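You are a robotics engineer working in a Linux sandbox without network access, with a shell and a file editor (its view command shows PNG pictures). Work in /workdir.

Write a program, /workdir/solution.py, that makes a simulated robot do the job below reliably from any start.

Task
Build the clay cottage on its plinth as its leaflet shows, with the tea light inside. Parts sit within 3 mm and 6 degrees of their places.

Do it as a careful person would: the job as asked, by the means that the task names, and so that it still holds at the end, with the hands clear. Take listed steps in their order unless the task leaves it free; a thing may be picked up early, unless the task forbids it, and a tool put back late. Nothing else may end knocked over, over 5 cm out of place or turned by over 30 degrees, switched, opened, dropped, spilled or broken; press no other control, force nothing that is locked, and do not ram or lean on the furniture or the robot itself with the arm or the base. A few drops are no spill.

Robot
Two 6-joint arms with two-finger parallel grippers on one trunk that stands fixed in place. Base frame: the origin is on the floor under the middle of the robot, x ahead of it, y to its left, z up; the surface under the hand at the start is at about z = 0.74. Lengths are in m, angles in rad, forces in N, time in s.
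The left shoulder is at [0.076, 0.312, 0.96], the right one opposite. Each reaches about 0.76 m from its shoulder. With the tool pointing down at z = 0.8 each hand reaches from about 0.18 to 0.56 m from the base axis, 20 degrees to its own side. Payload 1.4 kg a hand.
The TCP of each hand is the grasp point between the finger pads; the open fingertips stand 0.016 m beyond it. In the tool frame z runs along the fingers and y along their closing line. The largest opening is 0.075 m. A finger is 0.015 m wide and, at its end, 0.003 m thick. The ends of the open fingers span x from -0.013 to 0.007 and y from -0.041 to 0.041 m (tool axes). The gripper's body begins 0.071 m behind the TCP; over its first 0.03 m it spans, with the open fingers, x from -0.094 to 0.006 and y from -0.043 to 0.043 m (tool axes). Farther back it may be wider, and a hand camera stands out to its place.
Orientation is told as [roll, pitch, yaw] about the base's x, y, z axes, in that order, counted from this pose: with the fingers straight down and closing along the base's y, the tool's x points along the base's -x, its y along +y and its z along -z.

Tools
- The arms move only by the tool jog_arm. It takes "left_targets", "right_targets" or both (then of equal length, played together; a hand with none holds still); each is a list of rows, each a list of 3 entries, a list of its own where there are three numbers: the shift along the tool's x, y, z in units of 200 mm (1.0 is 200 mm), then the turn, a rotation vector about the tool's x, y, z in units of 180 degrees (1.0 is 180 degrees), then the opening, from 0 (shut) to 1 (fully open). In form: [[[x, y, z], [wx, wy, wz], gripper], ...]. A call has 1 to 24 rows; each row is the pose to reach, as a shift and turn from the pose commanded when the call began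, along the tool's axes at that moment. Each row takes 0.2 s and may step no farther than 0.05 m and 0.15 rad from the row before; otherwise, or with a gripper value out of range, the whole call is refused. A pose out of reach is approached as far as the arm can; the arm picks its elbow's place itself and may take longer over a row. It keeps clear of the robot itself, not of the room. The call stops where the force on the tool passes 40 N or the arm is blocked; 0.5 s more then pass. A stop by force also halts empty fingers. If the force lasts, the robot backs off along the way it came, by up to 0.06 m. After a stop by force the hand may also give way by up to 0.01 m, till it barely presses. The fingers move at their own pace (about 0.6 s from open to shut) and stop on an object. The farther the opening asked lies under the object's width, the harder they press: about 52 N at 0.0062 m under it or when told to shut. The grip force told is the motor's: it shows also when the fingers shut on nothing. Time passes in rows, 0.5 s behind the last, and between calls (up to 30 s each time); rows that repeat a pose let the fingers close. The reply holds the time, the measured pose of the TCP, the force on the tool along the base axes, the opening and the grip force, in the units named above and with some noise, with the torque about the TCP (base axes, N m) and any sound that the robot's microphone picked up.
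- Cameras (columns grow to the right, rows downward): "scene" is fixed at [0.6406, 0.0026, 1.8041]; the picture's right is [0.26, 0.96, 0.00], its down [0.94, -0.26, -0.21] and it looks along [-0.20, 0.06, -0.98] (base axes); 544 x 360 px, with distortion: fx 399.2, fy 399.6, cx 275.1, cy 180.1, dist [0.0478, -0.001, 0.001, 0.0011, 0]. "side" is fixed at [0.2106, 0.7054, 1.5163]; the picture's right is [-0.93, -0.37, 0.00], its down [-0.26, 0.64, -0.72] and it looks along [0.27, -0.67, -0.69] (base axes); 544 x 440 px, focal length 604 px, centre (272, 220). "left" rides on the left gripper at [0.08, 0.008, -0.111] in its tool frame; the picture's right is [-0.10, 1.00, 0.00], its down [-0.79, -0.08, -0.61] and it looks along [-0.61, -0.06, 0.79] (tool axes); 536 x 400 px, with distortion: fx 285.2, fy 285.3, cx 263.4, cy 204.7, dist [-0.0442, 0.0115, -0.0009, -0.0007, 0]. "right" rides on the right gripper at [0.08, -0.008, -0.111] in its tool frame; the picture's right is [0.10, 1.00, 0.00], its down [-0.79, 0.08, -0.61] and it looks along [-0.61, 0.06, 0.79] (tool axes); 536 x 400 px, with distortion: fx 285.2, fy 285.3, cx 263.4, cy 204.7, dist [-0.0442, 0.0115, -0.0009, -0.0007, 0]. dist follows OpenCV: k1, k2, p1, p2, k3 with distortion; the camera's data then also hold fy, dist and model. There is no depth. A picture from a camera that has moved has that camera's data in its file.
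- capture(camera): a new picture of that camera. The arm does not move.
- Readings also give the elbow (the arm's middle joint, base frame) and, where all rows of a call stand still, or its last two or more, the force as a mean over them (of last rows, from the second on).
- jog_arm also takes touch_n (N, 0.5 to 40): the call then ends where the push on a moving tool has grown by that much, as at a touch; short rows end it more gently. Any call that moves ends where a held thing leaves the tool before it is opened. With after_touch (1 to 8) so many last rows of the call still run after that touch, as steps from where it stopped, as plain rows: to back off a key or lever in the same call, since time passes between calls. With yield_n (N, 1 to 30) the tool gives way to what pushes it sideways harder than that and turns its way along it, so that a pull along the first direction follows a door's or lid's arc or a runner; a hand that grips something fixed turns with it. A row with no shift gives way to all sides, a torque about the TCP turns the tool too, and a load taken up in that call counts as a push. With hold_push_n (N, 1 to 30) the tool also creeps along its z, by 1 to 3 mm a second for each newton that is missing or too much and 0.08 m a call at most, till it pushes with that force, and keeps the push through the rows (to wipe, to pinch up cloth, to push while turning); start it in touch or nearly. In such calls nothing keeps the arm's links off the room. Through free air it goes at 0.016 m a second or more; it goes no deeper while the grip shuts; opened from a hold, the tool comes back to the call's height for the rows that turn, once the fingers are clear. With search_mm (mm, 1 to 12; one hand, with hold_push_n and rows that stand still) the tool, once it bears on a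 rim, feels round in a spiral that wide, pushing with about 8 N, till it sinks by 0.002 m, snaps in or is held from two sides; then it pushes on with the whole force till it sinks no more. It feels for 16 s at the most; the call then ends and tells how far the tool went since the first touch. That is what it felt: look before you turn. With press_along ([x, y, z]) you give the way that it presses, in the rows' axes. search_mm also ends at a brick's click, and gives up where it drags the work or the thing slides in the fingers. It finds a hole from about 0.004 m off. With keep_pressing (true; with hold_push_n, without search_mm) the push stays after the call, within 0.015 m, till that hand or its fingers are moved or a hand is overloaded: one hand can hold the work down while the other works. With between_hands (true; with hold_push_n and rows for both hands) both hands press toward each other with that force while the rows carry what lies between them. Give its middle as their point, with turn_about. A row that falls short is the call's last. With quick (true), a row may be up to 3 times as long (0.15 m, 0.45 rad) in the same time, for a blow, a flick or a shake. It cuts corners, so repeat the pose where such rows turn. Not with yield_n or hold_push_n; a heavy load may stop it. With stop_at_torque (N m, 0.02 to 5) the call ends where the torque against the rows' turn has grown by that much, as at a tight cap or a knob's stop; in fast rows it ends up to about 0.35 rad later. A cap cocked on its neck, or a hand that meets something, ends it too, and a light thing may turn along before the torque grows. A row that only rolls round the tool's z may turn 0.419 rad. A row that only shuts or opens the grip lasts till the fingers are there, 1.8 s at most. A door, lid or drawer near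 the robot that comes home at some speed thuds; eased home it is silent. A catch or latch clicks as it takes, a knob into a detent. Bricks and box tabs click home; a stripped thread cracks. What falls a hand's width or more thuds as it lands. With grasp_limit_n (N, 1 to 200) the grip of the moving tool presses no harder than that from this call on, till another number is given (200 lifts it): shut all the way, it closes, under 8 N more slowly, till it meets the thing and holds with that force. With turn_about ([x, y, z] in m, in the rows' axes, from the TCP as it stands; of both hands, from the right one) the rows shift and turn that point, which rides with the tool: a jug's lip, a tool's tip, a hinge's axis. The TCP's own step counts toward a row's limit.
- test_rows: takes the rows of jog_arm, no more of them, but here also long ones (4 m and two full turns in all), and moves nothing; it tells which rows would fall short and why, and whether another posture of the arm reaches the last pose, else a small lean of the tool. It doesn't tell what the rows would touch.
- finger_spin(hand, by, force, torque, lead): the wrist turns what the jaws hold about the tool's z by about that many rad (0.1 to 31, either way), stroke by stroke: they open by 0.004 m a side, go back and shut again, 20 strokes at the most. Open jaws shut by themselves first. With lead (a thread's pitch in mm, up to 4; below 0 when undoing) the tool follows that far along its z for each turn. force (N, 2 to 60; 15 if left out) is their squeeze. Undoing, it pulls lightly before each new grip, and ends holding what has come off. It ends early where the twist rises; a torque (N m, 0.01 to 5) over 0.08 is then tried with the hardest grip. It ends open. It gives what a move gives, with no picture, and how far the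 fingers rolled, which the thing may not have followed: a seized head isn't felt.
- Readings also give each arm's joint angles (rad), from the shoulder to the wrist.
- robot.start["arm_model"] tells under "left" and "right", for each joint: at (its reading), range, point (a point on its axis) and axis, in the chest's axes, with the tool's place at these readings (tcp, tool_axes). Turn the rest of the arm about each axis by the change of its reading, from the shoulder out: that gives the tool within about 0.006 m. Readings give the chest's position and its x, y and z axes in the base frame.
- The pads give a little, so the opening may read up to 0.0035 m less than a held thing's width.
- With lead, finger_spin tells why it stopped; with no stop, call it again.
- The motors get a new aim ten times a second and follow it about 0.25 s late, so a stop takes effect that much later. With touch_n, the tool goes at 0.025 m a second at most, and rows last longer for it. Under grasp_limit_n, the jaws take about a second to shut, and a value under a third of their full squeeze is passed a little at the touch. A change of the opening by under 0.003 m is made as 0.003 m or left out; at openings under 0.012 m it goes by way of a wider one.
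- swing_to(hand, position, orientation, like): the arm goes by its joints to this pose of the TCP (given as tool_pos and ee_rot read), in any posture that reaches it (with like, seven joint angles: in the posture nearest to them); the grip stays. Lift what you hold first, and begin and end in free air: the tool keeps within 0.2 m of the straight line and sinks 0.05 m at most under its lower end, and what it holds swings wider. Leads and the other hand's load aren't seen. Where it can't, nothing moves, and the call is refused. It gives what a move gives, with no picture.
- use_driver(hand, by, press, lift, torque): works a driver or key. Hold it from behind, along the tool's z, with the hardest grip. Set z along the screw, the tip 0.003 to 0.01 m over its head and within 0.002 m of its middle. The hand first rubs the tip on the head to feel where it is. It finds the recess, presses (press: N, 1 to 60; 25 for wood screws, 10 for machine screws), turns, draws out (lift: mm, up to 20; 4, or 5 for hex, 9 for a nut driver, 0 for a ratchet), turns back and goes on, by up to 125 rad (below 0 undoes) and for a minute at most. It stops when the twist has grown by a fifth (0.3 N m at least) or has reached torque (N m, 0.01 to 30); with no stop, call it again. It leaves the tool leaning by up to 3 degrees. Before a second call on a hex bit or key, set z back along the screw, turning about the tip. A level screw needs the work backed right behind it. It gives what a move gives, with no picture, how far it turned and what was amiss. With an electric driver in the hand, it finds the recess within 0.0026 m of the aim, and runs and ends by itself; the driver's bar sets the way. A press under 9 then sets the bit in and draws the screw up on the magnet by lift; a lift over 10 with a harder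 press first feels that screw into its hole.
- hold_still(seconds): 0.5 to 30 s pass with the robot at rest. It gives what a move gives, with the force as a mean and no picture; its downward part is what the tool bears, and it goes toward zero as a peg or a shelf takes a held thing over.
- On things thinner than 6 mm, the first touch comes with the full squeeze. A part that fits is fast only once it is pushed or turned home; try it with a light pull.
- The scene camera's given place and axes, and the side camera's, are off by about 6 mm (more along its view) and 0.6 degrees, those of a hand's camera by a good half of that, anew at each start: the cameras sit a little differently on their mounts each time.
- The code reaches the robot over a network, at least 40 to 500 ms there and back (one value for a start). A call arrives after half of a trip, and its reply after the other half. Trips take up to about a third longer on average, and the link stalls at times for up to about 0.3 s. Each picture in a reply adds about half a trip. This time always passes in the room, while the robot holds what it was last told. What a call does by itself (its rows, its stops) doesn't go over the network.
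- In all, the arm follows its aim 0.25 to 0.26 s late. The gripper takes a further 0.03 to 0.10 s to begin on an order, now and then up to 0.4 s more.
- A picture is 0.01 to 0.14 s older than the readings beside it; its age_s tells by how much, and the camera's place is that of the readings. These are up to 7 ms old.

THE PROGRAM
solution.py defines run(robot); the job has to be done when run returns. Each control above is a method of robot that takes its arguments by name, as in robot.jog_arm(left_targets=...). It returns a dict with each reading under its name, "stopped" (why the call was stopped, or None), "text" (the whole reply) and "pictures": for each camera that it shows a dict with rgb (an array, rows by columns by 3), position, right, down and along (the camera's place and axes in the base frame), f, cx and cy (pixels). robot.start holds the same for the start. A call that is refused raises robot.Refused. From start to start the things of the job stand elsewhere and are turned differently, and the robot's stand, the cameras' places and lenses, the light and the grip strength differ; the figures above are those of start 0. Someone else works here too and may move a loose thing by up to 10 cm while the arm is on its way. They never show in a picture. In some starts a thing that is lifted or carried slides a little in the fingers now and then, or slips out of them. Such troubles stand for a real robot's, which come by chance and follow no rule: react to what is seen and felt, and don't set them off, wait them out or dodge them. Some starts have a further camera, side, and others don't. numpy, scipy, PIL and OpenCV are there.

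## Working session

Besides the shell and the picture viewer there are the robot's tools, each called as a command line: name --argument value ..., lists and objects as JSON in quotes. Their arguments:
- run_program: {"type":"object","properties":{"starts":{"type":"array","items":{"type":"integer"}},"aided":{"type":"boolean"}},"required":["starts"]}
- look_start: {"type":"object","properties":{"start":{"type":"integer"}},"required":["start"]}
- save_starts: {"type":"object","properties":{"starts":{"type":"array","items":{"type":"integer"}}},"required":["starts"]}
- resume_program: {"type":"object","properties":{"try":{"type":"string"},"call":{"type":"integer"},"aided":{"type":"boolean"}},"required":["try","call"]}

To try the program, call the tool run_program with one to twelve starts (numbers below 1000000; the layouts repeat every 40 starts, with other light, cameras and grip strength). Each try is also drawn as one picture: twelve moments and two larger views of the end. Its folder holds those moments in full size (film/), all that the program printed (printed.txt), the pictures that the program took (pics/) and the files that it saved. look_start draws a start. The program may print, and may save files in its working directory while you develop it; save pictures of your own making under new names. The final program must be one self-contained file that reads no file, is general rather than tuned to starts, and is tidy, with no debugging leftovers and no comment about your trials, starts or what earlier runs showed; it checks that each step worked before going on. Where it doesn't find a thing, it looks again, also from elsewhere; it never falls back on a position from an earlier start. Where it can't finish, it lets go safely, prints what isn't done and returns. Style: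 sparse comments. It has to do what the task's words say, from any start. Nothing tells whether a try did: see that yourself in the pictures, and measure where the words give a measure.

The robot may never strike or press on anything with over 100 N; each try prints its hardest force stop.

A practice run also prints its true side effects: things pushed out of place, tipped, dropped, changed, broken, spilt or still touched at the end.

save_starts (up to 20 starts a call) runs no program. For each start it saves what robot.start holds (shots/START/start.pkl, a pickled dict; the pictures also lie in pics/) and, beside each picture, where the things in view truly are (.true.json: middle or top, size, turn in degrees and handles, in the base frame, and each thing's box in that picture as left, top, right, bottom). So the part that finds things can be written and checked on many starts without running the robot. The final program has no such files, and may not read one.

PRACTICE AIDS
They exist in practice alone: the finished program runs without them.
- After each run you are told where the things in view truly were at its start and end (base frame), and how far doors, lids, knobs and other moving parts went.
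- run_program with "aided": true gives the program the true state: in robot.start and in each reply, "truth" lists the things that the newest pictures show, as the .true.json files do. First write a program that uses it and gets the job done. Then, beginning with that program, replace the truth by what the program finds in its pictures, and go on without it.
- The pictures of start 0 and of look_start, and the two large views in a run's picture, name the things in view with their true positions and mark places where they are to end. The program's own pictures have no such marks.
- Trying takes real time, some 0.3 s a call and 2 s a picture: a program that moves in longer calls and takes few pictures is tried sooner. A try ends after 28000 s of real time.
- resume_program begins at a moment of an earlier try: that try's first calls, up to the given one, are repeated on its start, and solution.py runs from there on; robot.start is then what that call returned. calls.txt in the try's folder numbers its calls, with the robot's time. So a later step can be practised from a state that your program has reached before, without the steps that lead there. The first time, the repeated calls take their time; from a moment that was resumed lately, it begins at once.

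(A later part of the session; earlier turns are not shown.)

```bash
cd /workdir && cat src/h_plan.py; sed -n 1,250p src/i_job.py
```

```text
# ---------------------------------------------------------------- choosing grasps and viewpoints

# Per kind, in millimetres and degrees: the point between the pads, the closing line's heading,
# the width there, how far the TCP stays behind that point, and a cost for the less sure holds.
GABLE_PINCHES = [(0, 0, 68, 0, 8, 0, 0), (16, 0, 57, 0, 8, 0, 0.3), (-16, 0, 57, 0, 8, 0, 0.3)]
PINCHES = {
    'plinth': [(x, y, -3.5, yaw + flip, width, 11.5, cost) for flip in (0, 180)
               for x, y, yaw, width, cost in [(0, 12, 0, 56.4, 0), (0, 12, 90, 59.2, 0), (0, 58.5, 0, 19, 0.5), (54, -55, 0, 26.1, 0.7)]],
    'tea light': [(0, 0, 13, 0, 38, 10, 0), (0, 0, 14, 0, 38, 11, 0.2)],
    'doorway gable': GABLE_PINCHES,
    'window gable': GABLE_PINCHES,
    'wall': [(x, 0, z, 0, 8, 0, abs(x) / 60 + (z - 45) / 40) for x in (0, -12, 12) for z in (45, 52)],
    'fence': [(x, 0, 30, 0, 7, 1, abs(x) / 50) for x in (0, -11, 11)],
    'door': [(0, 0, 38, 0, 7, 0, 0), (5, 0, 37, 0, 7, 3, 0.4), (-5, 0, 37, 0, 7, 3, 0.4)],
    'roof': [(2, 0, z, yaw, 20, 10.5, cost) for yaw in (0, 180) for z, cost in [(15, 0), (17, 0.5)]] + [
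        (0, y, z, yaw, 48.4, 11.5, 0.5 + z / 8 + abs(y) / 60) for yaw in (90, 270) for y in (0, -34, 34) for z in (6, 7.5)],
    'ridge': [(0, y, 16.5, 90, 22, 9, abs(y) / 50) for y in (0, -20, 20)],
    'chimney': [(0, 0, 24, 0, 18.5, 8, 0)],
    'poplar': [(0, 0, 38, 0, 24.5, 6, 0)],
    'round tree': [(0, 0, 26, 0, 32, 7, 0)],
}
# A move sets a part's leading corner off its place by u, v and z, with the part tipped lengthwise and leaning
# crosswise, and pushes it along, across and down. Millimetres, degrees and newtons.
Move = collections.namedtuple('Move', 'u v z tip lean along across down', defaults=(0,) * 5)
# Where a part may catch: the move to wait in, the stages that lead on, and the height and the play that show it is through.
Gate = collections.namedtuple('Gate', 'hover stages through play', defaults=(np.inf,))
HOME = Move(0, 0, 0, down=3)


def across_groove(u, tip, rest):
    """A leaning plate is swept over a groove till its lower edge meets the far side, and is stood up in it."""
    return [[Move(u, -2.5, 7.3, tip, 8), Move(u, -2.5, 7.3, tip, 8, down=2.5), Move(u, 0.4, 6, tip, 8, across=3.5, down=2.5)],
            [Move(u, 0.4, max(rest, 4), tip, 8, across=0.7, down=2.5), Move(u, 0, rest, tip, down=2.5)]]


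def along_groove(tip, rest):
    """A tipped part is pushed on till its lower end meets the end of its hollow, and is set level."""
    return [[Move(0.4, 0, rest - 0.5, tip, along=3, down=1.5)], [Move(0.4, 0, rest / 3, 0.6 * tip, along=2.5, down=2), HOME]]


def groove(u, tip, rest):
    return Gate(Move(u, -2.5, 12, tip, 8), across_groove(u, tip, rest) + along_groove(tip, rest), 4)


def hole(depth, play=np.inf):
    return Gate(Move(0, 0, depth + 3), [[Move(0, 0, depth - 5)], [HOME]], depth / 2, play)


GATES = {
    'tea light': [Gate(Move(-3, 0, 8, 8), [[Move(-3, 0, 2.5, 8), Move(-3, 0, 2.5, 8, down=2)]] + along_groove(8, 2), 2.8)],
    'doorway gable': [groove(-3, 5, 1.6)],
    'window gable': [groove(-3, 5, 1.6)],
    # A wall first passes between the gables; at the end it pushes each gable's foot, which sets them upright.
    'wall': [Gate(Move(-2.5, 0, 68, 8), [[Move(-2.5, 0, 60, 8), Move(1.2, 0, 57, 8)], [Move(0.6, 0, 51, 5.6), Move(0, 0, 45)]], 56),
             Gate(Move(0, -2.5, 12, 0, 8), across_groove(0, 0, 2.5) + [[Move(0.6, 0, 2.5, along=2.2)], [Move(-0.6, 0, 2.5, along=-2.2)], [HOME]], 4)],
    'fence': [groove(-3, 6, 2.9)],
    'door': [groove(-2.5, 8.5, 5)],
    'roof': [Gate(Move(-5, 0, 5), [[Move(-5, 0, 0), Move(-5, 0, 0, down=1.5), Move(0, 0, 0, down=1.5)]], 2.8, 1.5)],
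    'ridge': [hole(9, 1.5)],
    'chimney': [hole(8)],
    'poplar': [hole(8)],
    'round tree': [hole(8)],
}
ONTO_TABLE = Gate(Move(0, 0, 8), [[Move(0, 0, -5)]], 7)
TAKE_GAP, LEAVE_GAP = 0.013, 0.008
AWKWARD, HOPELESS = 4.0, 6.5
Plan = collections.namedtuple('Plan', 'cost hand width take base leave')


def stroke_of(kind):
    return max(STROKE, (GATES[kind][0].hover.z + 11) * MM)


def sole(kind):
    return MODELS[kind].verts[MODELS[kind].verts[:, 2] < 1e-6]


def lead(kind, move, a, b):
    """A move with the corner on the sides a and b ahead: the part's pose from its place, that corner, and the force."""
    corner = sole(kind).max(0) * (a * (move.tip > 0), b * (move.lean > 0), 0)
    tilt = pose(R=turn(np.array([-b * move.lean, a * move.tip, 0]) * DEG))
    offset = spot(a * move.u, b * move.v, move.z) @ pose(corner) @ tilt @ pose(-corner)
    return offset, corner, np.array([a * move.along, b * move.across, -move.down])


def symmetry(kind):
    return np.array([spot(0, 0, 0, yaw) for yaw in range(0, 360, 20 if kind in ROUND else 360 if kind in ('roof', 'plinth') else 180)])


@functools.lru_cache(maxsize=None)
def grasps(kind):
    """Tool poses in the part's frame, with their widths and costs."""
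    itself = Crowd([] if kind == 'plinth' else [Block(MODELS[kind], np.eye(4))], -1)
    found = [(spot(x, y, z, yaw) @ tool_pose((0, 0, 0), pitch=pitch * DEG) @ spot(0, 0, -depth), width * MM, cost)
             for x, y, z, yaw, width, depth, cost in PINCHES[kind] for pitch in np.linspace(-60, 60, 17)]
    return tuple(map(np.array, zip(*[(G, width, cost) for G, width, cost in found if itself.room(hand_shape(G, width + 0.004)) > 0])))


def strain(hand, tools, stroke):
    """What it costs an arm to hold tool poses and to rise from them."""
    room = np.minimum(hand.tool.solve(tools)[1], hand.tool.solve(raised(tools, stroke))[1] + 0.04)
    lean = ((np.arcsin(-tools[..., 2, 0].clip(-1, 1)) - 10 * DEG) / (50 * DEG)) ** 2 + tools[..., 2, 1] ** 2
    return np.where(room > 0.07, lean + 1.5 * (1 - room / 0.3).clip(0) ** 2, np.inf)


class Stand:
    """A part at one pose, with each grasp in each of the part's symmetric turns."""

    def __init__(self, hands, kind, T, bodies, gap, stroke=STROKE, holds=None):
        self.G, self.widths, self.base_costs = holds or grasps(kind)
        self.hands, self.turns, self.T, self.gap, self.stroke = hands, symmetry(kind), T, gap, stroke
        self.tools = T @ self.turns @ self.G[:, None]
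        flat = [body for body in bodies if body.model.mats[0] in (LAWN, WOOD)]
        self.flat, self.tall = Crowd(flat), Crowd([body for body in bodies if body not in flat], 0)
        self.closeness = np.full(self.tools.shape[:2], np.nan)

    def costs(self, move=np.eye(4)):
        """Per arm, grasp and turn, with the part and its surroundings moved as given."""
        strains = np.array([strain(hand, move @ self.tools, self.stroke) for hand in self.hands])
        for g, k in np.argwhere(np.isfinite(strains).any(0) & np.isnan(self.closeness)):
            low, high, top = (hand_shape(raised(self.tools[g, k], h), self.widths[g] + self.gap) for h in (0, 0.02, 0.04))
            room = self.tall.room(low + high + top[:1]) if self.flat.room(low) > 0.0004 else 0
            self.closeness[g, k] = 2 * np.exp(-room / 0.003) + 0.4 * np.exp(-room / 0.015) if room > 0.0012 else np.inf
        return strains + np.nan_to_num(self.closeness, nan=np.inf, posinf=np.inf)


def best_plan(world, takes, target, base, noise=0.0):
    """The cheapest grasp, given what each costs where the part is, that also suits a target on a base."""
    leaves = target.costs()
    total = takes.min(2) + leaves.min(2) + target.base_costs + world.rng.uniform(0, noise, takes.shape[:2])
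    h, g = np.unravel_index(total.argmin(), total.shape)
    here, there = target.turns[takes[h, g].argmin()], target.turns[leaves[h, g].argmin()]
    return Plan(total[h, g], world.hands[h], target.widths[g], here @ target.G[g], base, inv(base.T) @ target.T @ there @ inv(here))


def finished_before(kind):
    """The kinds and places of the parts that may be on the plinth when one of this kind comes."""
    kinds = [dict.fromkeys(name.rstrip(' 12') for name in step) for step in STEPS]
    last = next(k for k, step in enumerate(kinds) if kind in step)
    return [(other, place) for step in kinds[:last + 1] for other in step for place in PLACES[other]]


def viewpoint(world, hands, points, distance, steepness, ignore=(), busy=(), across=np.zeros(3), towards=np.zeros(3)):
    """A hand, and a pose from which its camera sees the points from about that far and that steeply."""
    rng, n, target = world.rng, 4000, points.mean(0)
    busy = [*busy, *(block for hand in world.hands if hand.held for block in hand.shape())]
    options = []
    for hand in hands:
        T = np.tile(np.eye(4), (n, 1, 1))
        T[:, :3, :3] = Rotation.from_euler('xyz', rng.uniform((-25, -45, -180), (25, 20, 180), (n, 3)), degrees=True).as_matrix() @ DOWN
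        seen = rng.uniform((-0.5, -0.55, 1), (0.5, -0.15, 1), (n, 3))
        seen *= (rng.uniform(0.85, 1.6, n) * distance / norm(seen))[:, None]
        T[:, :3, 3] = target - np.einsum('nij,nj->ni', T[:, :3, :3], app(hand.camera.local, seen))
        T[0], seen[0] = hand.T, app(inv(hand.camera.T), target)
        eyes = (T @ hand.camera.local)[:, :3, 3]
        rays = (target - eyes) / norm(seen)[:, None]
        q, room = hand.tool.solve(T)
        cost = ((np.arcsin(-rays[:, 2]) - steepness) / (20 * DEG)) ** 2 + 2 * np.abs(np.log(norm(seen) / distance)) + 1.5 * np.abs(rays @ across)
        cost += 2 * (norm(towards) - rays @ towards) + 0.1 * norm(q - hand.tool.q) + 0.5 * np.abs(seen[:, 0] / seen[:, 2]) - 0.4 * (np.arange(n) == 0)
        usable = (room > 0.12) & (T[:, 2, 3] > CRUISE + 0.02) & (np.abs(seen[:, 0]) < 0.55 * seen[:, 2]) & (np.abs(seen[:, 1] / seen[:, 2] + 0.35) < 0.25)
        options += [(cost[k], hand, T[k], q[k], eyes[k]) for k in np.flatnonzero(usable)]
    crowd, screens = world.crowd(extra=keep_out(busy)), world.crowd(ignore, busy)
    best = np.inf, None, None
    for cost, hand, T, q, eye in sorted(options, key=cheapness):
        if cost > best[0]:
            break
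        lines = points + np.linspace(0.04, 0.85, 45)[:, None, None] * (eye - points)
        cost += 4 * np.mean(screens.distances(lines.reshape(-1, 3)).reshape(45, -1).min(0) < 0)
        if cost < best[0]:
            gripper, wrist, _, *limbs = arm_shape(hand.s, q, FULL_OPENING)
            if crowd.room([gripper, wrist, *limbs]) > 0.028:
                best = cost, hand, T
    return best[1:]


# ---------------------------------------------------------------- the job

PECKS, TRIES = 6, 18
GROUND = Block(None, np.eye(4))
COVERS = {'tea light': 'roof', 'doorway gable': 'roof', 'window gable': 'roof', 'wall': 'roof', 'roof': 'ridge', 'ridge': 'chimney'}


def landmarks(model, T, below=np.inf):
    points = model.points[model.points[:, 2] < below]
    return app(T, points[::1 + len(points) // 16])


class Job:
    def __init__(self, robot):
        self.world = World(robot)
        self.hands, self.plinth = self.world.hands, self.world.plinth
        self.parts = [self.world[name] for name in PARTS]
        self.slides, self.attempts = 0, collections.Counter()
        self.dragged = collections.defaultdict(lambda: np.zeros(6))

    def holder(self, part):
        return next((hand for hand in self.hands if hand.held is part), None)

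    def riders(self, thing):
        return [part for part in self.parts if part.parent is thing]

    # ------------------------------------------------------------ finding

    def free_hands(self):
        return [hand for hand in self.hands if not hand.held]

    def look_at(self, points, focus, distance=0.24, steepness=50 * DEG, hands=None, **options):
        for _ in range(3):
            hand, T = viewpoint(self.world, hands or self.free_hands(), points, distance, steepness, **options)
            if hand and (norm(log(inv(hand.T) @ T)) < 1e-6 or hand.travel(T, FULL_OPENING)):
                return self.world.look(hand, focus)
            distance *= 1.15
        raise Trouble('no camera can be brought to see the place')

    def inspect(self, thing):
        """Whether a close look shows the thing where it is thought to be."""
        across, ends_alike = np.zeros(3), thing.kind == 'roof' and thing.parent is None
        for side in -1, 1, -1:
            view = self.look_at(landmarks(thing.model, thing.T), [thing, thing.parent], 0.2 + thing.model.radius / 2, ignore=[thing],
                                across=across, towards=side * ends_alike * thing.T[:3, 0])
            if view.found[thing].absent or view.found[thing].good and (not ends_alike or self.world.face(view, thing)):
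                return view.found[thing].good
            across = view.camera.T[:3, 2] * (2, 2, 0) * (not ends_alike)
        return view.found[thing].good

    def views_of_table(self):
        for hand in self.free_hands():
            hand.park()
        yield self.world.look()
        for x, y in itertools.product((0.38, 0.56), (0, 0.22, -0.22)):
            yield self.look_at(np.array([[x, y, TABLE + 0.03]]), [], 0.34, 65 * DEG)

    def locate(self, thing):
        """Makes sure where a thing is, searching the table if it isn't where it was."""
        if thing.known and self.inspect(thing):
            return
        if thing.parent:
            self.locate(thing.parent)
            if self.inspect(thing):
                return
        thing.lose()
        for view in self.views_of_table():
            if self.world.spot(view, thing) and self.inspect(thing):
                return self.world.unclutter(thing)
            thing.local = None
        raise Trouble(f'the {thing.kind} is nowhere to be seen')

    def get_bearings(self):
        """Finds everything, and lets each arm learn its errors by seeing the plinth from several postures."""
        world = self.world
        for hand in self.hands:
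            hand.park()
        world.survey()
        if not self.plinth.known:
            self.locate(self.plinth)
        for hand in self.hands:
            across = np.zeros(3)
            for distance, steepness in (0.32, 65), (0.26, 50), (0.24, 60):
                points = landmarks(self.plinth.model, self.plinth.T)
                view = self.look_at(points, [self.plinth], distance, steepness * DEG, [hand], ignore=[self.plinth], across=across)
                view.match([hand.body])
                across = view.camera.T[:3, 2] * (2, 2, 0)
            hand.park()
        for thing in world.things.values():
            if thing.parent is None and thing is not self.plinth:
                self.locate(thing)

    # ------------------------------------------------------------ planning

    def places(self, part):
        """The part's free places, each as the thing it rests on and the pose there."""
        if part.kind == 'chimney':
            return [(self.world['ridge'], ON_RIDGE)]
        twins = [other for other in self.parts if other.kind == part.kind and other is not part and other.known]
        return [(self.plinth, place) for place in PLACES[part.kind]
                if all(norm((self.plinth.T @ place - twin.T)[:3, 3]) > 0.012 for twin in twins)]

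    def seated(self, part):
        """Whether the part is at one of its places, with something to spare: the less, the harder it is to do better."""
        if part.parent is not self.plinth:
            return False
        error, middle = inv(self.world.socket(part)) @ part.local, part.model.middle * (0, 0, 1)
        allowed = min(1.9 + 0.25 * self.attempts[part] + 0.5 * self.covered(part), 3) * MM
        return norm(app(error, middle) - middle) < allowed and norm(log(error)[3:]) < 4.5 * DEG

    def covered(self, part):
        """Whether a part of a later step rests on this one or shuts it in."""
        return any(other.kind == COVERS.get(part.kind) for other in self.riders(self.plinth))

    def gables(self):
        return [part for part in self.riders(self.plinth) if 'gable' in part.kind]

    def holds(self, part):
        """A part in the hand has only the grasp that it is in."""
        hand = self.holder(part)
        return (inv(part.local)[None], np.array([hand.width]), np.zeros(1)) if hand else grasps(part.kind)

    def around(self, part):
        """The other bodies, with those that are seated taken as standing just right."""
        return [Block(body.model, self.plinth.T @ self.world.socket(body)) if body in self.parts and self.seated(body) else body
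                for body in self.world.bodies() if body is not part]

    def stand(self, part, T=None, gap=TAKE_GAP, stroke=STROKE):
        return Stand(self.hands, part.kind, part.T if T is None else T, self.around(part), gap, stroke, self.holds(part))

    def takes(self, part):
        if self.holder(part):
            return np.array([[[0 if hand.held is part else np.inf]] for hand in self.hands])
        return self.stand(part).costs()

    def direct_plan(self, part, noise=0.0):
        takes = self.takes(part)
        plans = [best_plan(self.world, takes, self.stand(part, base.T @ place, LEAVE_GAP, stroke_of(part.kind)), base, noise)
                 for base, place in self.places(part)]
        return min(plans, key=lambda plan: plan.cost)

    def clear_for(self, thing, T, margin, ignore=(), extra=()):
        """Whether a thing would stand on the table at that pose without touching anything."""
        group = [thing, *self.riders(thing)]
        crowd, sides = self.world.crowd([*group, *ignore], extra), ConvexHull(self.world.top).equations
        crowd.floor = 0
        overhang = (app(T, thing.model.verts)[:, :2] @ sides[:, :2].T + sides[:, 2]).max()
        return overhang < 0.01 and crowd.room([Block(body.model, T @ inv(thing.T) @ body.T) for body in group]) > margin - thing.model.fuzz

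    def relay_plan(self, part, reserved=()):
        """A move to a free spot on the table, best one from which the part can be taken to its place."""
        bodies = self.around(part)
        stand = functools.partial(Stand, self.hands, part.kind)
        leaves = np.min([stand(base.T @ place, bodies, LEAVE_GAP, stroke_of(part.kind)).costs().min(2) for base, place in self.places(part)], 0)
        leaves += grasps(part.kind)[2]
        rest = pose((0, 0, TABLE - part.model.verts[:, 2].min()))
        takes, holds = self.takes(part), self.holds(part)
        arriving, leaving = stand(rest, [], TAKE_GAP, holds=holds), stand(rest, [], TAKE_GAP)
        spots = []
        for x, y, yaw in self.world.rng.uniform((0.24, -0.34, -np.pi), (0.58, 0.34, np.pi), (400, 3)):
            move = pose((x, y, 0), rz(yaw))
            onward = min((leaving.costs(move).min(2) + leaves).min(), 2 * HOPELESS)
            spots.append(((takes.min(2) + arriving.costs(move).min(2) + arriving.base_costs).min() + onward + norm(part.T[:2, 3] - (x, y)), move @ rest))
        best = np.inf, None
        for cost, T in sorted(spots, key=cheapness):
            if cost < best[0] and self.clear_for(part, T, 0.03, extra=reserved):
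                plan = best_plan(self.world, takes, self.stand(part, T), GROUND)
                cost = plan.cost + min((stand(T, bodies, TAKE_GAP).costs().min(2) + leaves).min(), 2 * HOPELESS)
                best = min(best, (cost, plan), key=cheapness)
        if best[0] > 2 * HOPELESS and not (best[1] and (reserved or self.holder(part))):
            raise Trouble(f'no grasp brings the {part.kind} to its place')
        return best[1]

    def effort(self, part):
        """How hard the part is to bring to its place, as a function of how its board or the plinth is moved."""
        source = self.stand(part)
        free = PLACES[part.kind] if part.kind == 'chimney' else [place for _, place in self.places(part)]
        place = free[-part.name.endswith('2')]
        bodies = [self.plinth] + [Block(MODELS[kind], self.plinth.T @ other) for kind, other in finished_before(part.kind) if other is not place]
        target = Stand(self.hands, part.kind, self.plinth.T @ place, bodies, LEAVE_GAP, stroke_of(part.kind))
        takes, leaves = source.costs().min(2), target.costs().min(2)
        if part.parent is None:
            takes = takes.clip(max=2.5)
        elif np.isinf(takes.min()):
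            takes = 1 + source.costs(pose(0.2 * (shoulder(np.sign(part.T[1, 3])) - part.T[:3, 3]) * (1, 1, 0))).min(2)

        def cost(thing, move):
            total = takes + target.costs(move).min(2) if thing is self.plinth else source.costs(move).min(2) + leaves
            return min((total + source.base_costs).min(), 2 * HOPELESS)
        return cost

    def efforts(self, thing):
        """The costs of all parts that are still to come from a board or to the plinth, as a function of its pose."""
        parts = [part for part in self.parts if part.known and not self.seated(part) and not self.holder(part)]
        efforts = [self.effort(part) for part in parts if thing in (self.plinth, part.parent)]
        return lambda T: np.array([0] + [effort(thing, T @ inv(thing.T)) for effort in efforts])

    def bring_near(self, thing):
        """Slides the plinth or a board to where the arms manage its parts better, loose parts making way. Returns whether it did."""
        rng, efforts, is_plinth = self.world.rng, self.efforts(thing), thing is self.plinth
        now = efforts(thing.T)
        if now.max() < AWKWARD:
            return False
        loose = [part for part in self.riders(None) if part.known and self.takes(part).min() < AWKWARD]
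        inward = np.r_[(0.36, 0 if is_plinth else 0.3 * np.sign(thing.T[1, 3])) - thing.T[:2, 3], 0, 0, 0, 0]
        options = [(now.sum() + now.max() - 1.5, np.zeros(6), [], [])]
        for k in range(400):
            scatter = rng.normal(0, spread(45, 30 * is_plinth) * LEVEL)
            by = scatter + inward * rng.uniform(0, 1) if k < 280 else 0.3 * scatter + min(options, key=cheapness)[1]
            way = [Block(thing.model, moved(thing.T, by * share)) for share in (1, 0.75, 0.5, 0.25)]
            if all(self.clear_for(thing, block.T, margin, loose) for block, margin in zip(way, (0.014, 0.01, 0.007, 0.003))):
                costs, blocking = efforts(way[0].T), [part for part in loose if Crowd(way, 0).room([part]) < 0.02]
                trouble = (12 if is_plinth else 25) * norm(by[:3]) + 1.5 * abs(by[5]) + 3 * len(blocking)
                options.append((costs.sum() + costs.max() + trouble, by, way, blocking))
        for cost, by, way, blocking in sorted(options, key=cheapness)[:20]:
            if cost < options[0][0] and self.handle_for(thing, by):
                for part in blocking:
                    self.carry(part, self.relay_plan(part, way))
                return self.slide(thing, by)
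        return False

    def put_back(self, board):
        """Slides a board back once its parts are in reach from there, at the latest before the last one leaves."""
        dragged = self.dragged[board]
        if norm(dragged[:3]) > 0.038 or abs(dragged[5]) > 20 * DEG:
            by = -dragged * max(1 - 0.015 / norm(dragged[:3]), 0.5)
            if len(self.riders(board)) == 1 or self.efforts(board)(moved(board.T, by)).max() < AWKWARD:
                return self.clear_for(board, moved(board.T, by), 0.003) and self.slide(board, by)

    # ------------------------------------------------------------ handling

    def see(self, hand, thing):
        found = self.world.look(hand, [thing, thing.parent]).found
        if found[thing].absent or not (found[thing].good or found[thing.parent].good):
            raise Trouble(f'the {thing.kind} is not where it was')

    def approach(self, hand, thing, take, opening):
        """Comes down on a thing by eye, to a pose in its frame."""
        hand.reach(hand.over(thing.T @ take, STROKE), opening)
        self.see(hand, thing)
        for height in STROKE, 0.022:
            hand.lower(raised(thing.T @ take, height))
            self.see(hand, thing)

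    def grasp(self, part, plan, gap=TAKE_GAP):
        hand = plan.hand
        self.approach(hand, part, plan.take, plan.width + gap)
        for _ in range(3):
```

```bash
cd /workdir && sed -n 251,600p src/i_job.py; cat dev_live.py; cat ed.py; cat mk.sh
```

```text
            hand.lower(part.T @ plan.take, 0.008)
            self.world.look(hand, [part])
            if norm(log(inv(part.T @ plan.take) @ hand.T)[:3]) < 0.002:
                break
        hand.set_grip(0)
        if not -0.005 < hand.opening - plan.width < 0.003:
            self.release(hand, plan.width, part)
            raise Trouble(f'the fingers missed the {part.kind}')

    def release(self, hand, width, part):
        """Takes the strain off, opens as wide as there is room for, and leaves upwards."""
        crowd = Crowd([body for body in self.world.bodies() if body is not part and body.model.mats[0] not in (LAWN, WOOD)], 0)
        gaps = [gap for gap in (0.012, 0.016, 0.022) if part is not self.plinth
                and crowd.room([block for h in (0, 0.02) for block in hand_shape(raised(hand.T, h), width + gap)]) > 0.003]
        hand.set_grip(width + max(gaps, default=LEAVE_GAP))
        hand.withdraw()

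    def handle_for(self, thing, by):
        """How to hold a thing to slide it so: the plinth by its grooves while they are free, else by a part that stands in it."""
        move, options = moved(thing.T, by) @ inv(thing.T), []
        bare = thing is self.plinth and len(self.riders(thing)) < 2
        for handle in [thing] if bare else [part for part in self.riders(thing) if thing is not self.plinth or part.kind in PLATES]:
            stand = self.stand(handle, gap=0.006 if bare else TAKE_GAP)
            total = stand.costs() + stand.costs(move) + stand.base_costs[:, None] + (0 if bare else 15 * norm(handle.local[:2, 3]) + (handle.kind in ROUND))
            h, g, k = np.unravel_index(total.argmin(), total.shape)
            options.append((Plan(total[h, g, k], self.hands[h], stand.widths[g], stand.turns[k] @ stand.G[g], None, None), handle, stand.gap))
        return min((option for option in options if np.isfinite(option[0].cost)), key=lambda option: option[0].cost, default=None)

    def drag(self, hand, thing, by):
        """Moves a held thing over the table in short steps, each with the force that it has shown to need."""
        start, in_hand, weights = thing.T, inv(hand.T) @ thing.T, np.array([1, 1, 0, 0, 0, 0.08])
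        length, done, force = norm(by * weights), 0, 2.5
        for _ in range(12 + int(length / 0.01)):
            share = min(done + 0.012 / length, 1)
            aim = moved(start, by * share)
            hand.follow([hand.pressing(aim @ inv(in_hand), aim[:3, 3], force * by[:3] / length - (0, 0, 1.5))], 0.008)
            felt = difference(hand.T @ in_hand, start) * LEVEL
            thing.put(None, moved(start, felt), spread((3, 3, 0.5), (0.1, 0.1, 3)))
            done = (felt * weights) @ (by * weights) / length ** 2
            if (1 - done) * length < 0.005:
                return
            force = np.clip(force + 120 * (share - done) * length, 0, 10)

    def slide(self, thing, by):
        """Drags the plinth or a board over the table. Returns whether a grasp allowed it."""
        if not (hold := self.handle_for(thing, by)):
            return False
        plan, handle, gap = hold
        self.world.other(plan.hand).park()
        self.grasp(handle, plan, gap)
        before = thing.T
        try:
            self.drag(plan.hand, thing, by)
        finally:
            self.dragged[thing] += difference(thing.T, before) * LEVEL
            self.release(plan.hand, plan.width, handle)
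        felt = thing.T
        self.locate(thing)
        self.dragged[thing] += difference(thing.T, felt) * LEVEL
        return True

    def fetch(self, part):
        """Draws a part that lies too far out nearer, with the shut fingertips pressed on its top. Returns whether it could."""
        corners = app(part.T, part.model.verts[part.model.solids[0]])
        points = corners.mean(0) + 0.7 * (corners - corners.mean(0))
        points[:, 2] = corners[:, 2].max()
        others, itself, options = self.world.crowd([part]), Crowd([part]), []
        for hand, point, swerve, pitch, length in itertools.product(self.hands, points, (0, -0.5, 0.5), (52, 42), (0.09, 0.05)):
            azimuth = np.arctan2(*(point - shoulder(hand.s))[1::-1])
            shift = rz(azimuth + swerve) @ (-length, 0, 0)
            way = [tool_pose(point + share * shift, azimuth, (pitch - 15 * share) * DEG) @ spot(-6, 0, -14.3) for share in (0, 0.5, 1)]
            cost = strain(hand, way[0], STROKE) + abs(swerve) - 20 * length + 20 * norm(np.cross(point - corners.mean(0), shift / length))
            if np.isfinite(cost) and itself.room(hand_shape(raised(way[0], 0.003), 0)) > 0.002 and self.clear_for(part, shifted(part.T, shift), 0.012):
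                if others.room([block for T in way for block in hand_shape(T, 0)]) > 0.005:
                    options.append((cost, hand, [inv(part.T) @ T for T in way], shift))
        if not options:
            return False
        _, hand, way, shift = min(options, key=cheapness)
        self.world.other(hand).park()
        self.approach(hand, part, way[0], 0)
        hand.go(raised(part.T @ way[0], 0.006))
        hand.go(*[raised(part.T @ T, -0.005) for T in way], step=0.005)
        part.put(None, shifted(part.T, shift), spread((8, 8, 0.5), (0.1, 0.1, 10)))
        hand.withdraw()
        self.locate(part)
        return True

    def station(self, part, plan):
        """Sets the other hand to watch the part's foot where it is to go, clear of the arm that carries it."""
        hand, leave = plan.hand, plan.base.T @ plan.leave
        busy = [block for T in (leave, part.T) for height in (0, 0.04, 0.08)
                for block in arm_shape(hand.s, solve_joints(hand.s, raised(T @ plan.take, height)), plan.width + TAKE_GAP)]
        across = (leave @ plan.take @ hand.camera.local)[:3, 2] * (1.5, 1.5, 0)
        try:
            view = self.look_at(landmarks(part.model, raised(leave, 0.008), 0.025), [self.plinth, plan.base], 0.24, 30 * DEG,
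                                [self.world.other(hand)], ignore=[part], busy=busy, across=across)
        except Trouble:
            self.world.other(hand).park()
            return
        if view.found[plan.base].absent:
            raise Trouble(f'the {plan.base.kind} is not where it was')

    def pick(self, part, plan):
        hand = plan.hand
        self.grasp(part, plan)
        offset = log(inv(hand.T) @ part.T @ plan.take) * (1, 0, 1, 0, 1, 0)
        part.put(hand.tool, exp(offset) @ inv(plan.take), spread((1, 0.3, 1), (0.6, 1.5, 0.6)))
        hand.held, hand.width = part, plan.width
        hand.withdraw()
        self.world.look(hand)

    def sides(self, part, plan, gate):
        """The corners that may lead through a gate, those that leave most room for the hand, the arm and the part first."""
        hand, leave, options = plan.hand, plan.base.T @ plan.leave, []
        crowd = Crowd([body for body in self.world.bodies() if body is not part and body is not self.plinth], 0)
        for a, b in itertools.product((1, -1) if gate.hover.tip else (1,), (1, -1) if gate.hover.lean else (1,)):
            poses = np.array([leave @ lead(part.kind, move, a, b)[0] for move in [gate.hover] + [stage[-1] for stage in gate.stages[:3]]])
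            tools = poses @ inv(part.local)
            room = crowd.room([block for T in tools for block in hand_shape(T, hand.opening)])
            beside = crowd.room([Block(part.model, T) for T in poses])
            inward = 'gable' in part.kind and b * (inv(plan.leave) @ PLACES['tea light'][0])[1, 3] > 0
            cramped = np.exp(-room / 0.002) + np.exp(-hand.tool.solve(tools)[1].min() / 0.06)
            options.append((cramped - 100 * min(beside, 0.003) + 0.5 * inward, (a, b)))
        return [sides for cost, sides in sorted(options) if cost < min(options)[0] + 0.3]

    def watch(self, plan, *focus):
        views = [self.world.look(hand, [self.plinth, *focus]) for hand in (self.world.other(plan.hand), plan.hand)]
        if all(view.found[plan.base].absent for view in views):
            raise Trouble(f'the {plan.base.kind} is not where it was')
        return views

    def feel_in(self, part, plan, gate, place, sides):
        """One go at a gate, which is given up as soon as the part's leading corner is held up or strays."""
        hand = plan.hand

        def posture(move):
            offset, corner, force = lead(part.kind, move, *sides)
            goal = plan.base.T @ place
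            return hand.pressing(goal @ offset @ inv(part.local), app(goal @ offset, corner), goal[:3, :3] @ force)

        hand.lower(plan.base.T @ place @ lead(part.kind, gate.hover, *sides)[0] @ inv(part.local), 0.008)
        self.watch(plan)
        for stage in [[gate.hover] + gate.stages[0]] + gate.stages[1:]:
            hand.follow([posture(move) for move in stage], 0.004)
            offset, corner, _ = lead(part.kind, stage[-1], *sides)
            gap = app(inv(plan.base.T @ place) @ part.T, corner) - app(offset, corner)
            if gap[2] > 0.003 or norm(gap[:2]) > 0.006:
                break
        hand.go(hand.T, step=0.008)
        part.loosen(PUSHED / 2)
        hand.tool.loosen(0.7)
        self.watch(plan)

    def insert(self, part, plan, gate):
        """Leads the held part through a gate, trying anew wherever it catches."""
        hand, sides = plan.hand, self.sides(part, plan, gate)
        for peck in range(PECKS):
            aside = exp(self.world.rng.normal(0, spread(0.6, 0.4) * LEVEL) * (peck > 1))
            self.feel_in(part, plan, gate, plan.leave @ aside, sides[peck % len(sides)])
            offset = inv(plan.base.T @ plan.leave) @ part.T
            heights = app(offset, sole(part.kind))[:, 2]
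            if heights.max() < gate.through * MM and abs(offset[1, 3]) < gate.play * MM:
                return
            hand.go(raised(hand.T, max((gate.hover.z + 2) * MM - heights.min(), 0)), step=0.008)
        hand.go(plan.base.T @ plan.leave @ pose((0, 0, stroke_of(part.kind))) @ inv(part.local), step=0.008)
        raise Trouble(f'the {part.kind} does not go into its place')

    def place(self, part, plan):
        """Brings the held part to a pose on a base, lets go, and sees that it stays there."""
        hand, base = plan.hand, plan.base
        gates = [ONTO_TABLE] if base is GROUND else GATES[part.kind]
        entry = plan.leave @ spot(0, 0, gates[0].hover.z + 11)
        hand.reach(hand.over(base.T @ entry @ inv(part.local), 0.006))
        if not any(self.watch(plan, base)[0].found[thing].good for thing in (base, part)):
            self.station(part, plan)
        hand.lower(base.T @ entry @ inv(part.local))
        self.watch(plan)
        if Crowd(self.around(part)).room(hand_shape(base.T @ plan.leave @ inv(part.local), hand.opening)) < -0.001:
            raise Trouble(f'the {part.kind} sits badly in the fingers')
        for gate in gates:
            self.insert(part, plan, gate)
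        part.hand_to(None if base is GROUND else self.plinth, spread(0.7, 1))
        self.attempts[part] += base is not GROUND
        if base is not GROUND and part.kind not in ('roof', 'ridge'):
            part.put(self.plinth, self.world.socket(part), ON_PLINTH)
        hand.held = None
        self.release(hand, hand.width, part)
        if not any(view.found[part].good for view in self.watch(plan, part, *self.gables())):
            self.locate(part)

    def straighten(self, part, noise):
        """Pinches a part that leans or has slid in its place and sets it right. Returns whether it was such a part, and in reach."""
        socket = self.world.socket(part)
        off = (inv(socket) @ part.local)[:3, 3]
        if part.kind in ROUND or abs(off[2]) > 0.002 or norm(off) > (0.003 if part.kind in PLATES else 0.005):
            return False
        target = self.stand(part, self.plinth.T @ socket, LEAVE_GAP)
        total = self.takes(part) + target.costs() + target.base_costs[:, None] + self.world.rng.uniform(0, noise, target.closeness.shape)
        h, g, k = np.unravel_index(total.argmin(), total.shape)
        if np.isinf(total[h, g, k]):
            return False
        hand, plan = self.hands[h], Plan(total[h, g, k], self.hands[h], target.widths[g], target.turns[k] @ target.G[g], None, None)
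        self.grasp(part, plan)
        right, in_hand = self.plinth.T @ socket, inv(hand.T) @ part.T
        force = np.array([0, 0, -1.5])
        for _ in range(4):
            hand.follow([hand.pressing(right @ inv(in_hand), right[:3, 3], force)], 0.004)
            short = (right - hand.T @ in_hand)[:3, 3] * (1, 1, 0)
            if part.kind in PLATES or norm(short) < 0.0008:
                break
            force += 250 * short
        part.put(self.plinth, socket, ON_PLINTH if part.kind in PLATES else spread(1, 0.7))
        self.attempts[part] += 1
        self.release(hand, plan.width, part)
        self.locate(part)
        return True

    def carry(self, part, plan):
        self.station(part, plan)
        if not self.holder(part):
            self.pick(part, plan)
        self.place(part, plan)

    # ------------------------------------------------------------ the whole

    def advance(self, part, noise):
        """Takes the next step that brings a part to its place."""
        if part.parent is self.plinth:
            self.locate(part)
            if self.seated(part) or part.parent is self.plinth and self.straighten(part, noise):
                return
            if self.covered(part):
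                raise Trouble(f'the {part.kind} is askew under other parts')
        if len(self.riders(self.plinth)) < 2 and not self.holder(part) and self.slides < 3 and self.bring_near(self.plinth):
            self.slides += 1
            return
        board = next((self.world[name] for name in STORE if part.parent is self.world[name]), None)
        if board and self.put_back(board):
            return
        plan = self.direct_plan(part, noise)
        if board and plan.cost > AWKWARD + noise and self.bring_near(board):
            return
        if plan.cost > HOPELESS + noise:
            if np.isinf(self.takes(part).min()) and self.fetch(part):
                return
            if not self.holder(part) and part.parent and self.bring_near(self.plinth):
                return
            plan = self.relay_plan(part)
        self.carry(part, plan)

    def next_part(self):
        """Of the first step that isn't finished, the part in the hand or else the nearest."""
        for step in STEPS:
            if parts := [self.world[name] for name in step if not self.seated(self.world[name])]:
                return min(parts, key=lambda part: (not self.holder(part), part.T[0, 3] if part.known else 0))

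    def recover(self, part):
        for hand in self.hands:
            if self.world.crowd([hand.held]).room(hand_shape(hand.T, hand.opening)) < 0.02:
                hand.withdraw()
        for hand in self.free_hands():
            hand.park()
        for thing in self.plinth, *(gable for gable in self.gables() if not self.covered(gable)):
            self.locate(thing)
        if not self.holder(part):
            self.locate(part)

    def review(self):
        """Looks at the cottage from all round, and searches for any part that doesn't show where it should."""
        riders, views = self.riders(self.plinth), []
        for angle in 45, 135, 225, 315:
            points = app(self.plinth.T, np.array([[0, 12, 40], [60, 0, 20], [-60, 0, 20]]) * MM)
            views.append(self.look_at(points, [self.plinth, *riders], 0.27, 40 * DEG, ignore=riders, towards=self.plinth.T[:3, :3] @ rz(angle * DEG)[0]))
        for part in riders:
            if any(view.found[part].absent for view in views) and not any(view.found[part].good for view in views):
                self.locate(part)

    def build(self):
        tries, troubles = collections.Counter(), collections.Counter()
        troubled, reviewed = False, set()
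        while (part := self.next_part()) or None not in reviewed:
            tries[part] += not troubled
            if tries[part] + troubles[part] > TRIES:
                return
            stage, held = part and part.kind, next((hand.held for hand in self.hands if hand.held), None)
            try:
                if troubled or part and not part.known:
                    self.recover(part or self.plinth)
                    troubled = False
                elif held and (held is not part or troubles[part] % 2 == 0):
                    self.carry(held, self.relay_plan(held))
                elif stage in {None, *COVERS.values()} - reviewed and not held:
                    self.review()
                    reviewed.add(stage)
                else:
                    reviewed.discard(None)
                    self.advance(part, 0.4 * troubles[part])
            except Trouble as trouble:
                print(f'Trying again: {trouble}.')
                troubles[part] += 1
                troubled = True

    def finish(self):
        """Sets down whatever is still held, takes the hands away and reports."""
        for hand in self.hands * 3:
            with contextlib.suppress(Trouble):
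                if hand.held:
                    self.carry(hand.held, self.relay_plan(hand.held))
                hand.park()
        missing = [part.name for part in self.parts if not self.seated(part)]
        print('Not in place: ' + ', '.join(missing) + '.' if missing else 'The cottage is built.')


def run(robot):
    job = Job(robot)
    for _ in range(3):
        try:
            job.get_bearings()
        except Trouble as trouble:
            print(f'Looking again: {trouble}.')
        else:
            job.build()
            break
    job.finish()


import pickle,time,traceback
np.set_printoptions(precision=1,suppress=True,linewidth=250)
_F=[None];_S=[];_N=[3];_T=[0];_TR=[None];_J=[None]
def say(*a):
    if _F[0] is None: _F[0]=open('log.txt','w')
    print('%4.0f'%_T[0],*a,file=_F[0],flush=True)
def mmdeg(T): return '[%s]'%' '.join('%.1f'%v for v in log(T)*[1e3,1e3,1e3,57.3,57.3,57.3])
SHORT={'slotted board':'SB','peg board':'PB','plinth':'PL','tea light':'tea','doorway gable':'gD','window gable':'gW','wall 1':'w1','wall 2':'w2','roof 1':'r1','roof 2':'r2','round tree':'rnd','chimney':'chi','poplar':'pop','fence':'fen','ridge':'rid'}
def sn(b): return SHORT.get(b.name,b.name)
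def near_place(w,p):
    pl=[w.plinth.T@a@S for a in PLACES[p.kind] for S in symmetry(p.kind)]
    E=min((inv(T)@p.T for T in pl),key=lambda E:norm(log(E)*[30,30,10,1,1,1]))
    return E
class _R:
    def __init__(s,r): s.r=r;s.start=r.start;s.Refused=r.Refused
    def capture(s,**k):
        r=s.r.capture(**k);_N[0]+=1;_TR[0]=r.get('truth');return r
    def __getattr__(s,n):
        def f(**k):
            try: r=getattr(s.r,n)(**k)
            except s.Refused as e: say('REFUSED',str(e)[:200]);raise
            _T[0]=r.get('t',_T[0]);s.last=r
            if r.get('stopped') or any(x in r['text'] for x in('reach','left the','slip','sound','heard','thud','click','crack')): say('TEXT',r.get('stopped'),[l for l in r['text'].splitlines() if not l.startswith(('left_','right_','chest','t:'))])
            return r
        return f
def _state(w):
    nm=lambda o:None if o is None else o.name if isinstance(o,Frame) else 'tool%d'%o.s
    return dict(P=np.float32(w.filter.P),frames={o.name+str(k):(nm(o.parent),o.local) for k,o in enumerate(w.filter.owners) if isinstance(o,Frame)},
      tools=[{k:v for k,v in vars(h.tool).items() if k!='filter'} for h in w.hands],hands=[(h.opening,nm(h.held),getattr(h.camera,'cloth',None)) for h in w.hands],top=w.top)
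_look=World.look
def look(w,hand=None,focus=()):
    st=_state(w);t0=time.process_time();before={b:(b.parent,b.local) for b in w.things.values() if b.known};v=_look(w,hand,focus)
    _S.append(dict(n=_N[0],side=hand.side if hand else 'scene',before=st,after={k:x for k,x in _state(w).items() if k!='P'},truth=_TR[0],focus=[getattr(b,'name',None) for b in focus]))
    j=_J[0];focus=[b for b in v.found if b is j.focus or b is j.focus.parent or b is w.plinth or (not v.found[b].good and v.found[b].edges>=100)]
    out=['%s:%d/%.2f/%.2f'%(sn(b),v.found[b].edges,v.found[b].fit,v.found[b].fill) for b in focus]
    for b,(par,loc) in before.items():
        d=log(inv(loc)@b.local)
        if norm(d[:3])>0.0015 or norm(d[3:])>0.035: out.append('MOVED %s%s'%(sn(b),mmdeg(inv(loc)@b.local)))
    p=j.focus;e=''
    if p.known and p.name in PARTS and w.plinth.known and norm(near_place(w,p)[:3,3])<0.1: e='at'+mmdeg(near_place(w,p))
    elif p.known and j.plan and not j.plan.hand.held and hand is j.plan.hand: e='to'+mmdeg(inv(p.T@j.plan.take)@hand.T)
    f='lag%s'%(difference(hand.read_pose(),hand.order)[:3]*1e3) if j.plan and hand is j.plan.hand else ''
    say('  #%d'%_N[0],hand.side[0].upper() if hand else 'S',e,f,*out)
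    return v
World.look=look
def _wrap(name,before=None,after=None):
    g=getattr(Job,name)
    def h(j,*a,**k):
        if before: before(j,*a)
        try: r=g(j,*a,**k)
        except Trouble as t:
            if not hasattr(t,'said'): t.said=1;say('TROUBLE in',name,t)
            raise
        if after: after(j,r,*a)
        return r
    setattr(Job,name,h)
def _pit(T): return round(np.arcsin(-T[2,0])*57.3)
def _grasp(j,p,plan,*a):
    j.focus,j.plan=p,plan;say('GRASP',p.name,plan.hand.side,'cost %.1f pitch %d'%(plan.cost,_pit(p.T@plan.take)),(p.T[:3,3]*1e3).round(),'take',(plan.take[:3,3]*1e3).round())
def _loc(j,t): j.focus,j.plan=t,None;say('LOCATE',t.name,t.known)
_wrap('grasp',_grasp,lambda j,r,p,plan,*a:say('  gripped %.1f of %.1f'%(plan.hand.opening*1e3,plan.width*1e3)))
_wrap('locate',_loc,lambda j,r,t:say('  found',t.name,(t.T[:3,3]*1e3).round(),round(heading(t.T)*57.3)))
_wrap('place',lambda j,p,plan:(setattr(j,'focus',p),setattr(j,'plan',plan),say('PLACE',p.name,'in hand',mmdeg(plan.take@p.local),'pitch',_pit(plan.base.T@plan.leave@plan.take))),lambda j,r,p,plan:say('DONE',p.name,mmdeg(near_place(j.world,p)),j.seated(p)))
_wrap('slide',lambda j,t,by:say('SLIDE',t.name,(t.T[:2,3]*1e3).round(),round(heading(t.T)*57.3),'by',(by[:2]*1e3).round(),round(by[5]*57.3)))
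_wrap('fetch',lambda j,p:(setattr(j,'focus',p),say('FETCH',p.name,(p.T[:3,3]*1e3).round())))
_wrap('station',lambda j,p,plan:(setattr(j,'focus',p),setattr(j,'plan',None)))
_wrap('relay_plan',lambda j,p,*a:say('RELAY',p.name))
_sg=Hand.set_grip;_go=Hand.go
def set_grip(h,o):
    j=_J[0];p=j.focus;T0=h.T;R=(p.T[:3,:3] if p.known else np.eye(3)).T;mid=[]
    def go(h,*a,**k): r=_go(h,*a,**k);mid.append(h.T);return r
    Hand.go=go
    try: _sg(h,o)
    finally: Hand.go=_go
    say('  SHUT' if o==0 else '  OPEN',sn(p),R@(mid[0]-T0)[:3,3]*1e3,R@(h.T-mid[0])[:3,3]*1e3)
Hand.set_grip=set_grip
_dr=Job.drag
def drag(j,h,t,by):
    _p=Hand.pressing;tr=[];T0=t.T
    def pr(h,T,p,f): tr.append('%.0f/%.1f/z%.1f'%(norm((t.T-T0)[:2,3])*1e3,norm(f[:2]),(h.T-T)[2,3]*1e3));return _p(h,T,p,f)
    Hand.pressing=pr
    try: _dr(j,h,t,by)
    finally: Hand.pressing=_p;say('  DRAG',*tr)
Job.drag=drag
_wrap('insert',lambda j,p,plan,g:(say('INSERT',p.name,g.hover.z),setattr(j,'n0',_N[0])),lambda j,r,p,plan,g:say('IN',sn(p),g.hover.z,(_N[0]-j.n0)//4))
_wrap('straighten',lambda j,p,n:(setattr(j,'focus',p),setattr(j,'plan',None),say('STRAIGHTEN',p.name,mmdeg(near_place(j.world,p)))),lambda j,r,p,n:say('  straightened',r,mmdeg(near_place(j.world,p))))
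_wrap('review',lambda j:(setattr(j,'plan',None),say('REVIEW')),lambda j,r:[say('  final',p.name,mmdeg(near_place(j.world,p))) for p in j.parts if p.known])
def _corner(j):
    p,plan,g,place,sides=j.feel;E=inv(plan.base.T@plan.leave)@p.T;c=lead(p.kind,g.hover,*sides)[1];d=(app(E,c)-c)*1e3*(*sides,1);r=log(E)[3:]*57.3
    return '(%.1f %.1f %.1f t%.1f l%.1f)'%(*d,r[1]*sides[0],-r[0]*sides[1])
_fi=Job.feel_in
def feel_in(j,p,plan,g,place,sides):
    j.feel=(p,plan,g,place,sides);j.trail=[];P0=j.plinth.T
    try: _fi(j,p,plan,g,place,sides)
    finally: say('  FEEL',sn(p),sides,*j.trail,'seen',_corner(j) if p.known else '','pl %.1f'%(norm((j.plinth.T-P0)[:2,3])*1e3));j.feel=None
Job.feel_in=feel_in;Job.feel=None
_fo=Hand.follow
def follow(h,postures,step):
    j=_J[0];log_=j.feel and step==0.004
    if log_ and not j.trail: j.trail.append(_corner(j))
    r=_fo(h,postures,step)
    if log_: j.trail.append(_corner(j))
    return r
Hand.follow=follow
_wrap('advance');_wrap('recover')
_init=Job.__init__
def init(j,robot): _init(j,robot);_J[0]=j;j.focus,j.plan=j.plinth,None
Job.__init__=init
_run=run
def run(robot):
    t0=time.time()
    try: _run(_R(robot))
    except Exception: say(traceback.format_exc());print(traceback.format_exc()[-300:])
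    j=_J[0];say('END real %.0f cpu %.0f'%(time.time()-t0,time.process_time()),[p.name for p in j.parts if not j.seated(p)])
    pickle.dump(_S,open('log.pkl','wb'))
def sub(f,a,b,n=1):
    s=open(f).read();assert s.count(a)>=1,(f,a);open(f,'w').write(s.replace(a,b) if n==0 else s.replace(a,b,n))
def cut(f,a,b,new):
    s=open(f).read();i=s.index(a);k=s.index(b,i) if b else len(s);open(f,'w').write(s[:i]+new+s[k:])
#!/bin/bash
cd /workdir; cat src/[a-z]_*.py "$@" > solution.py; python3 -c "exec(open('solution.py').read())"
```

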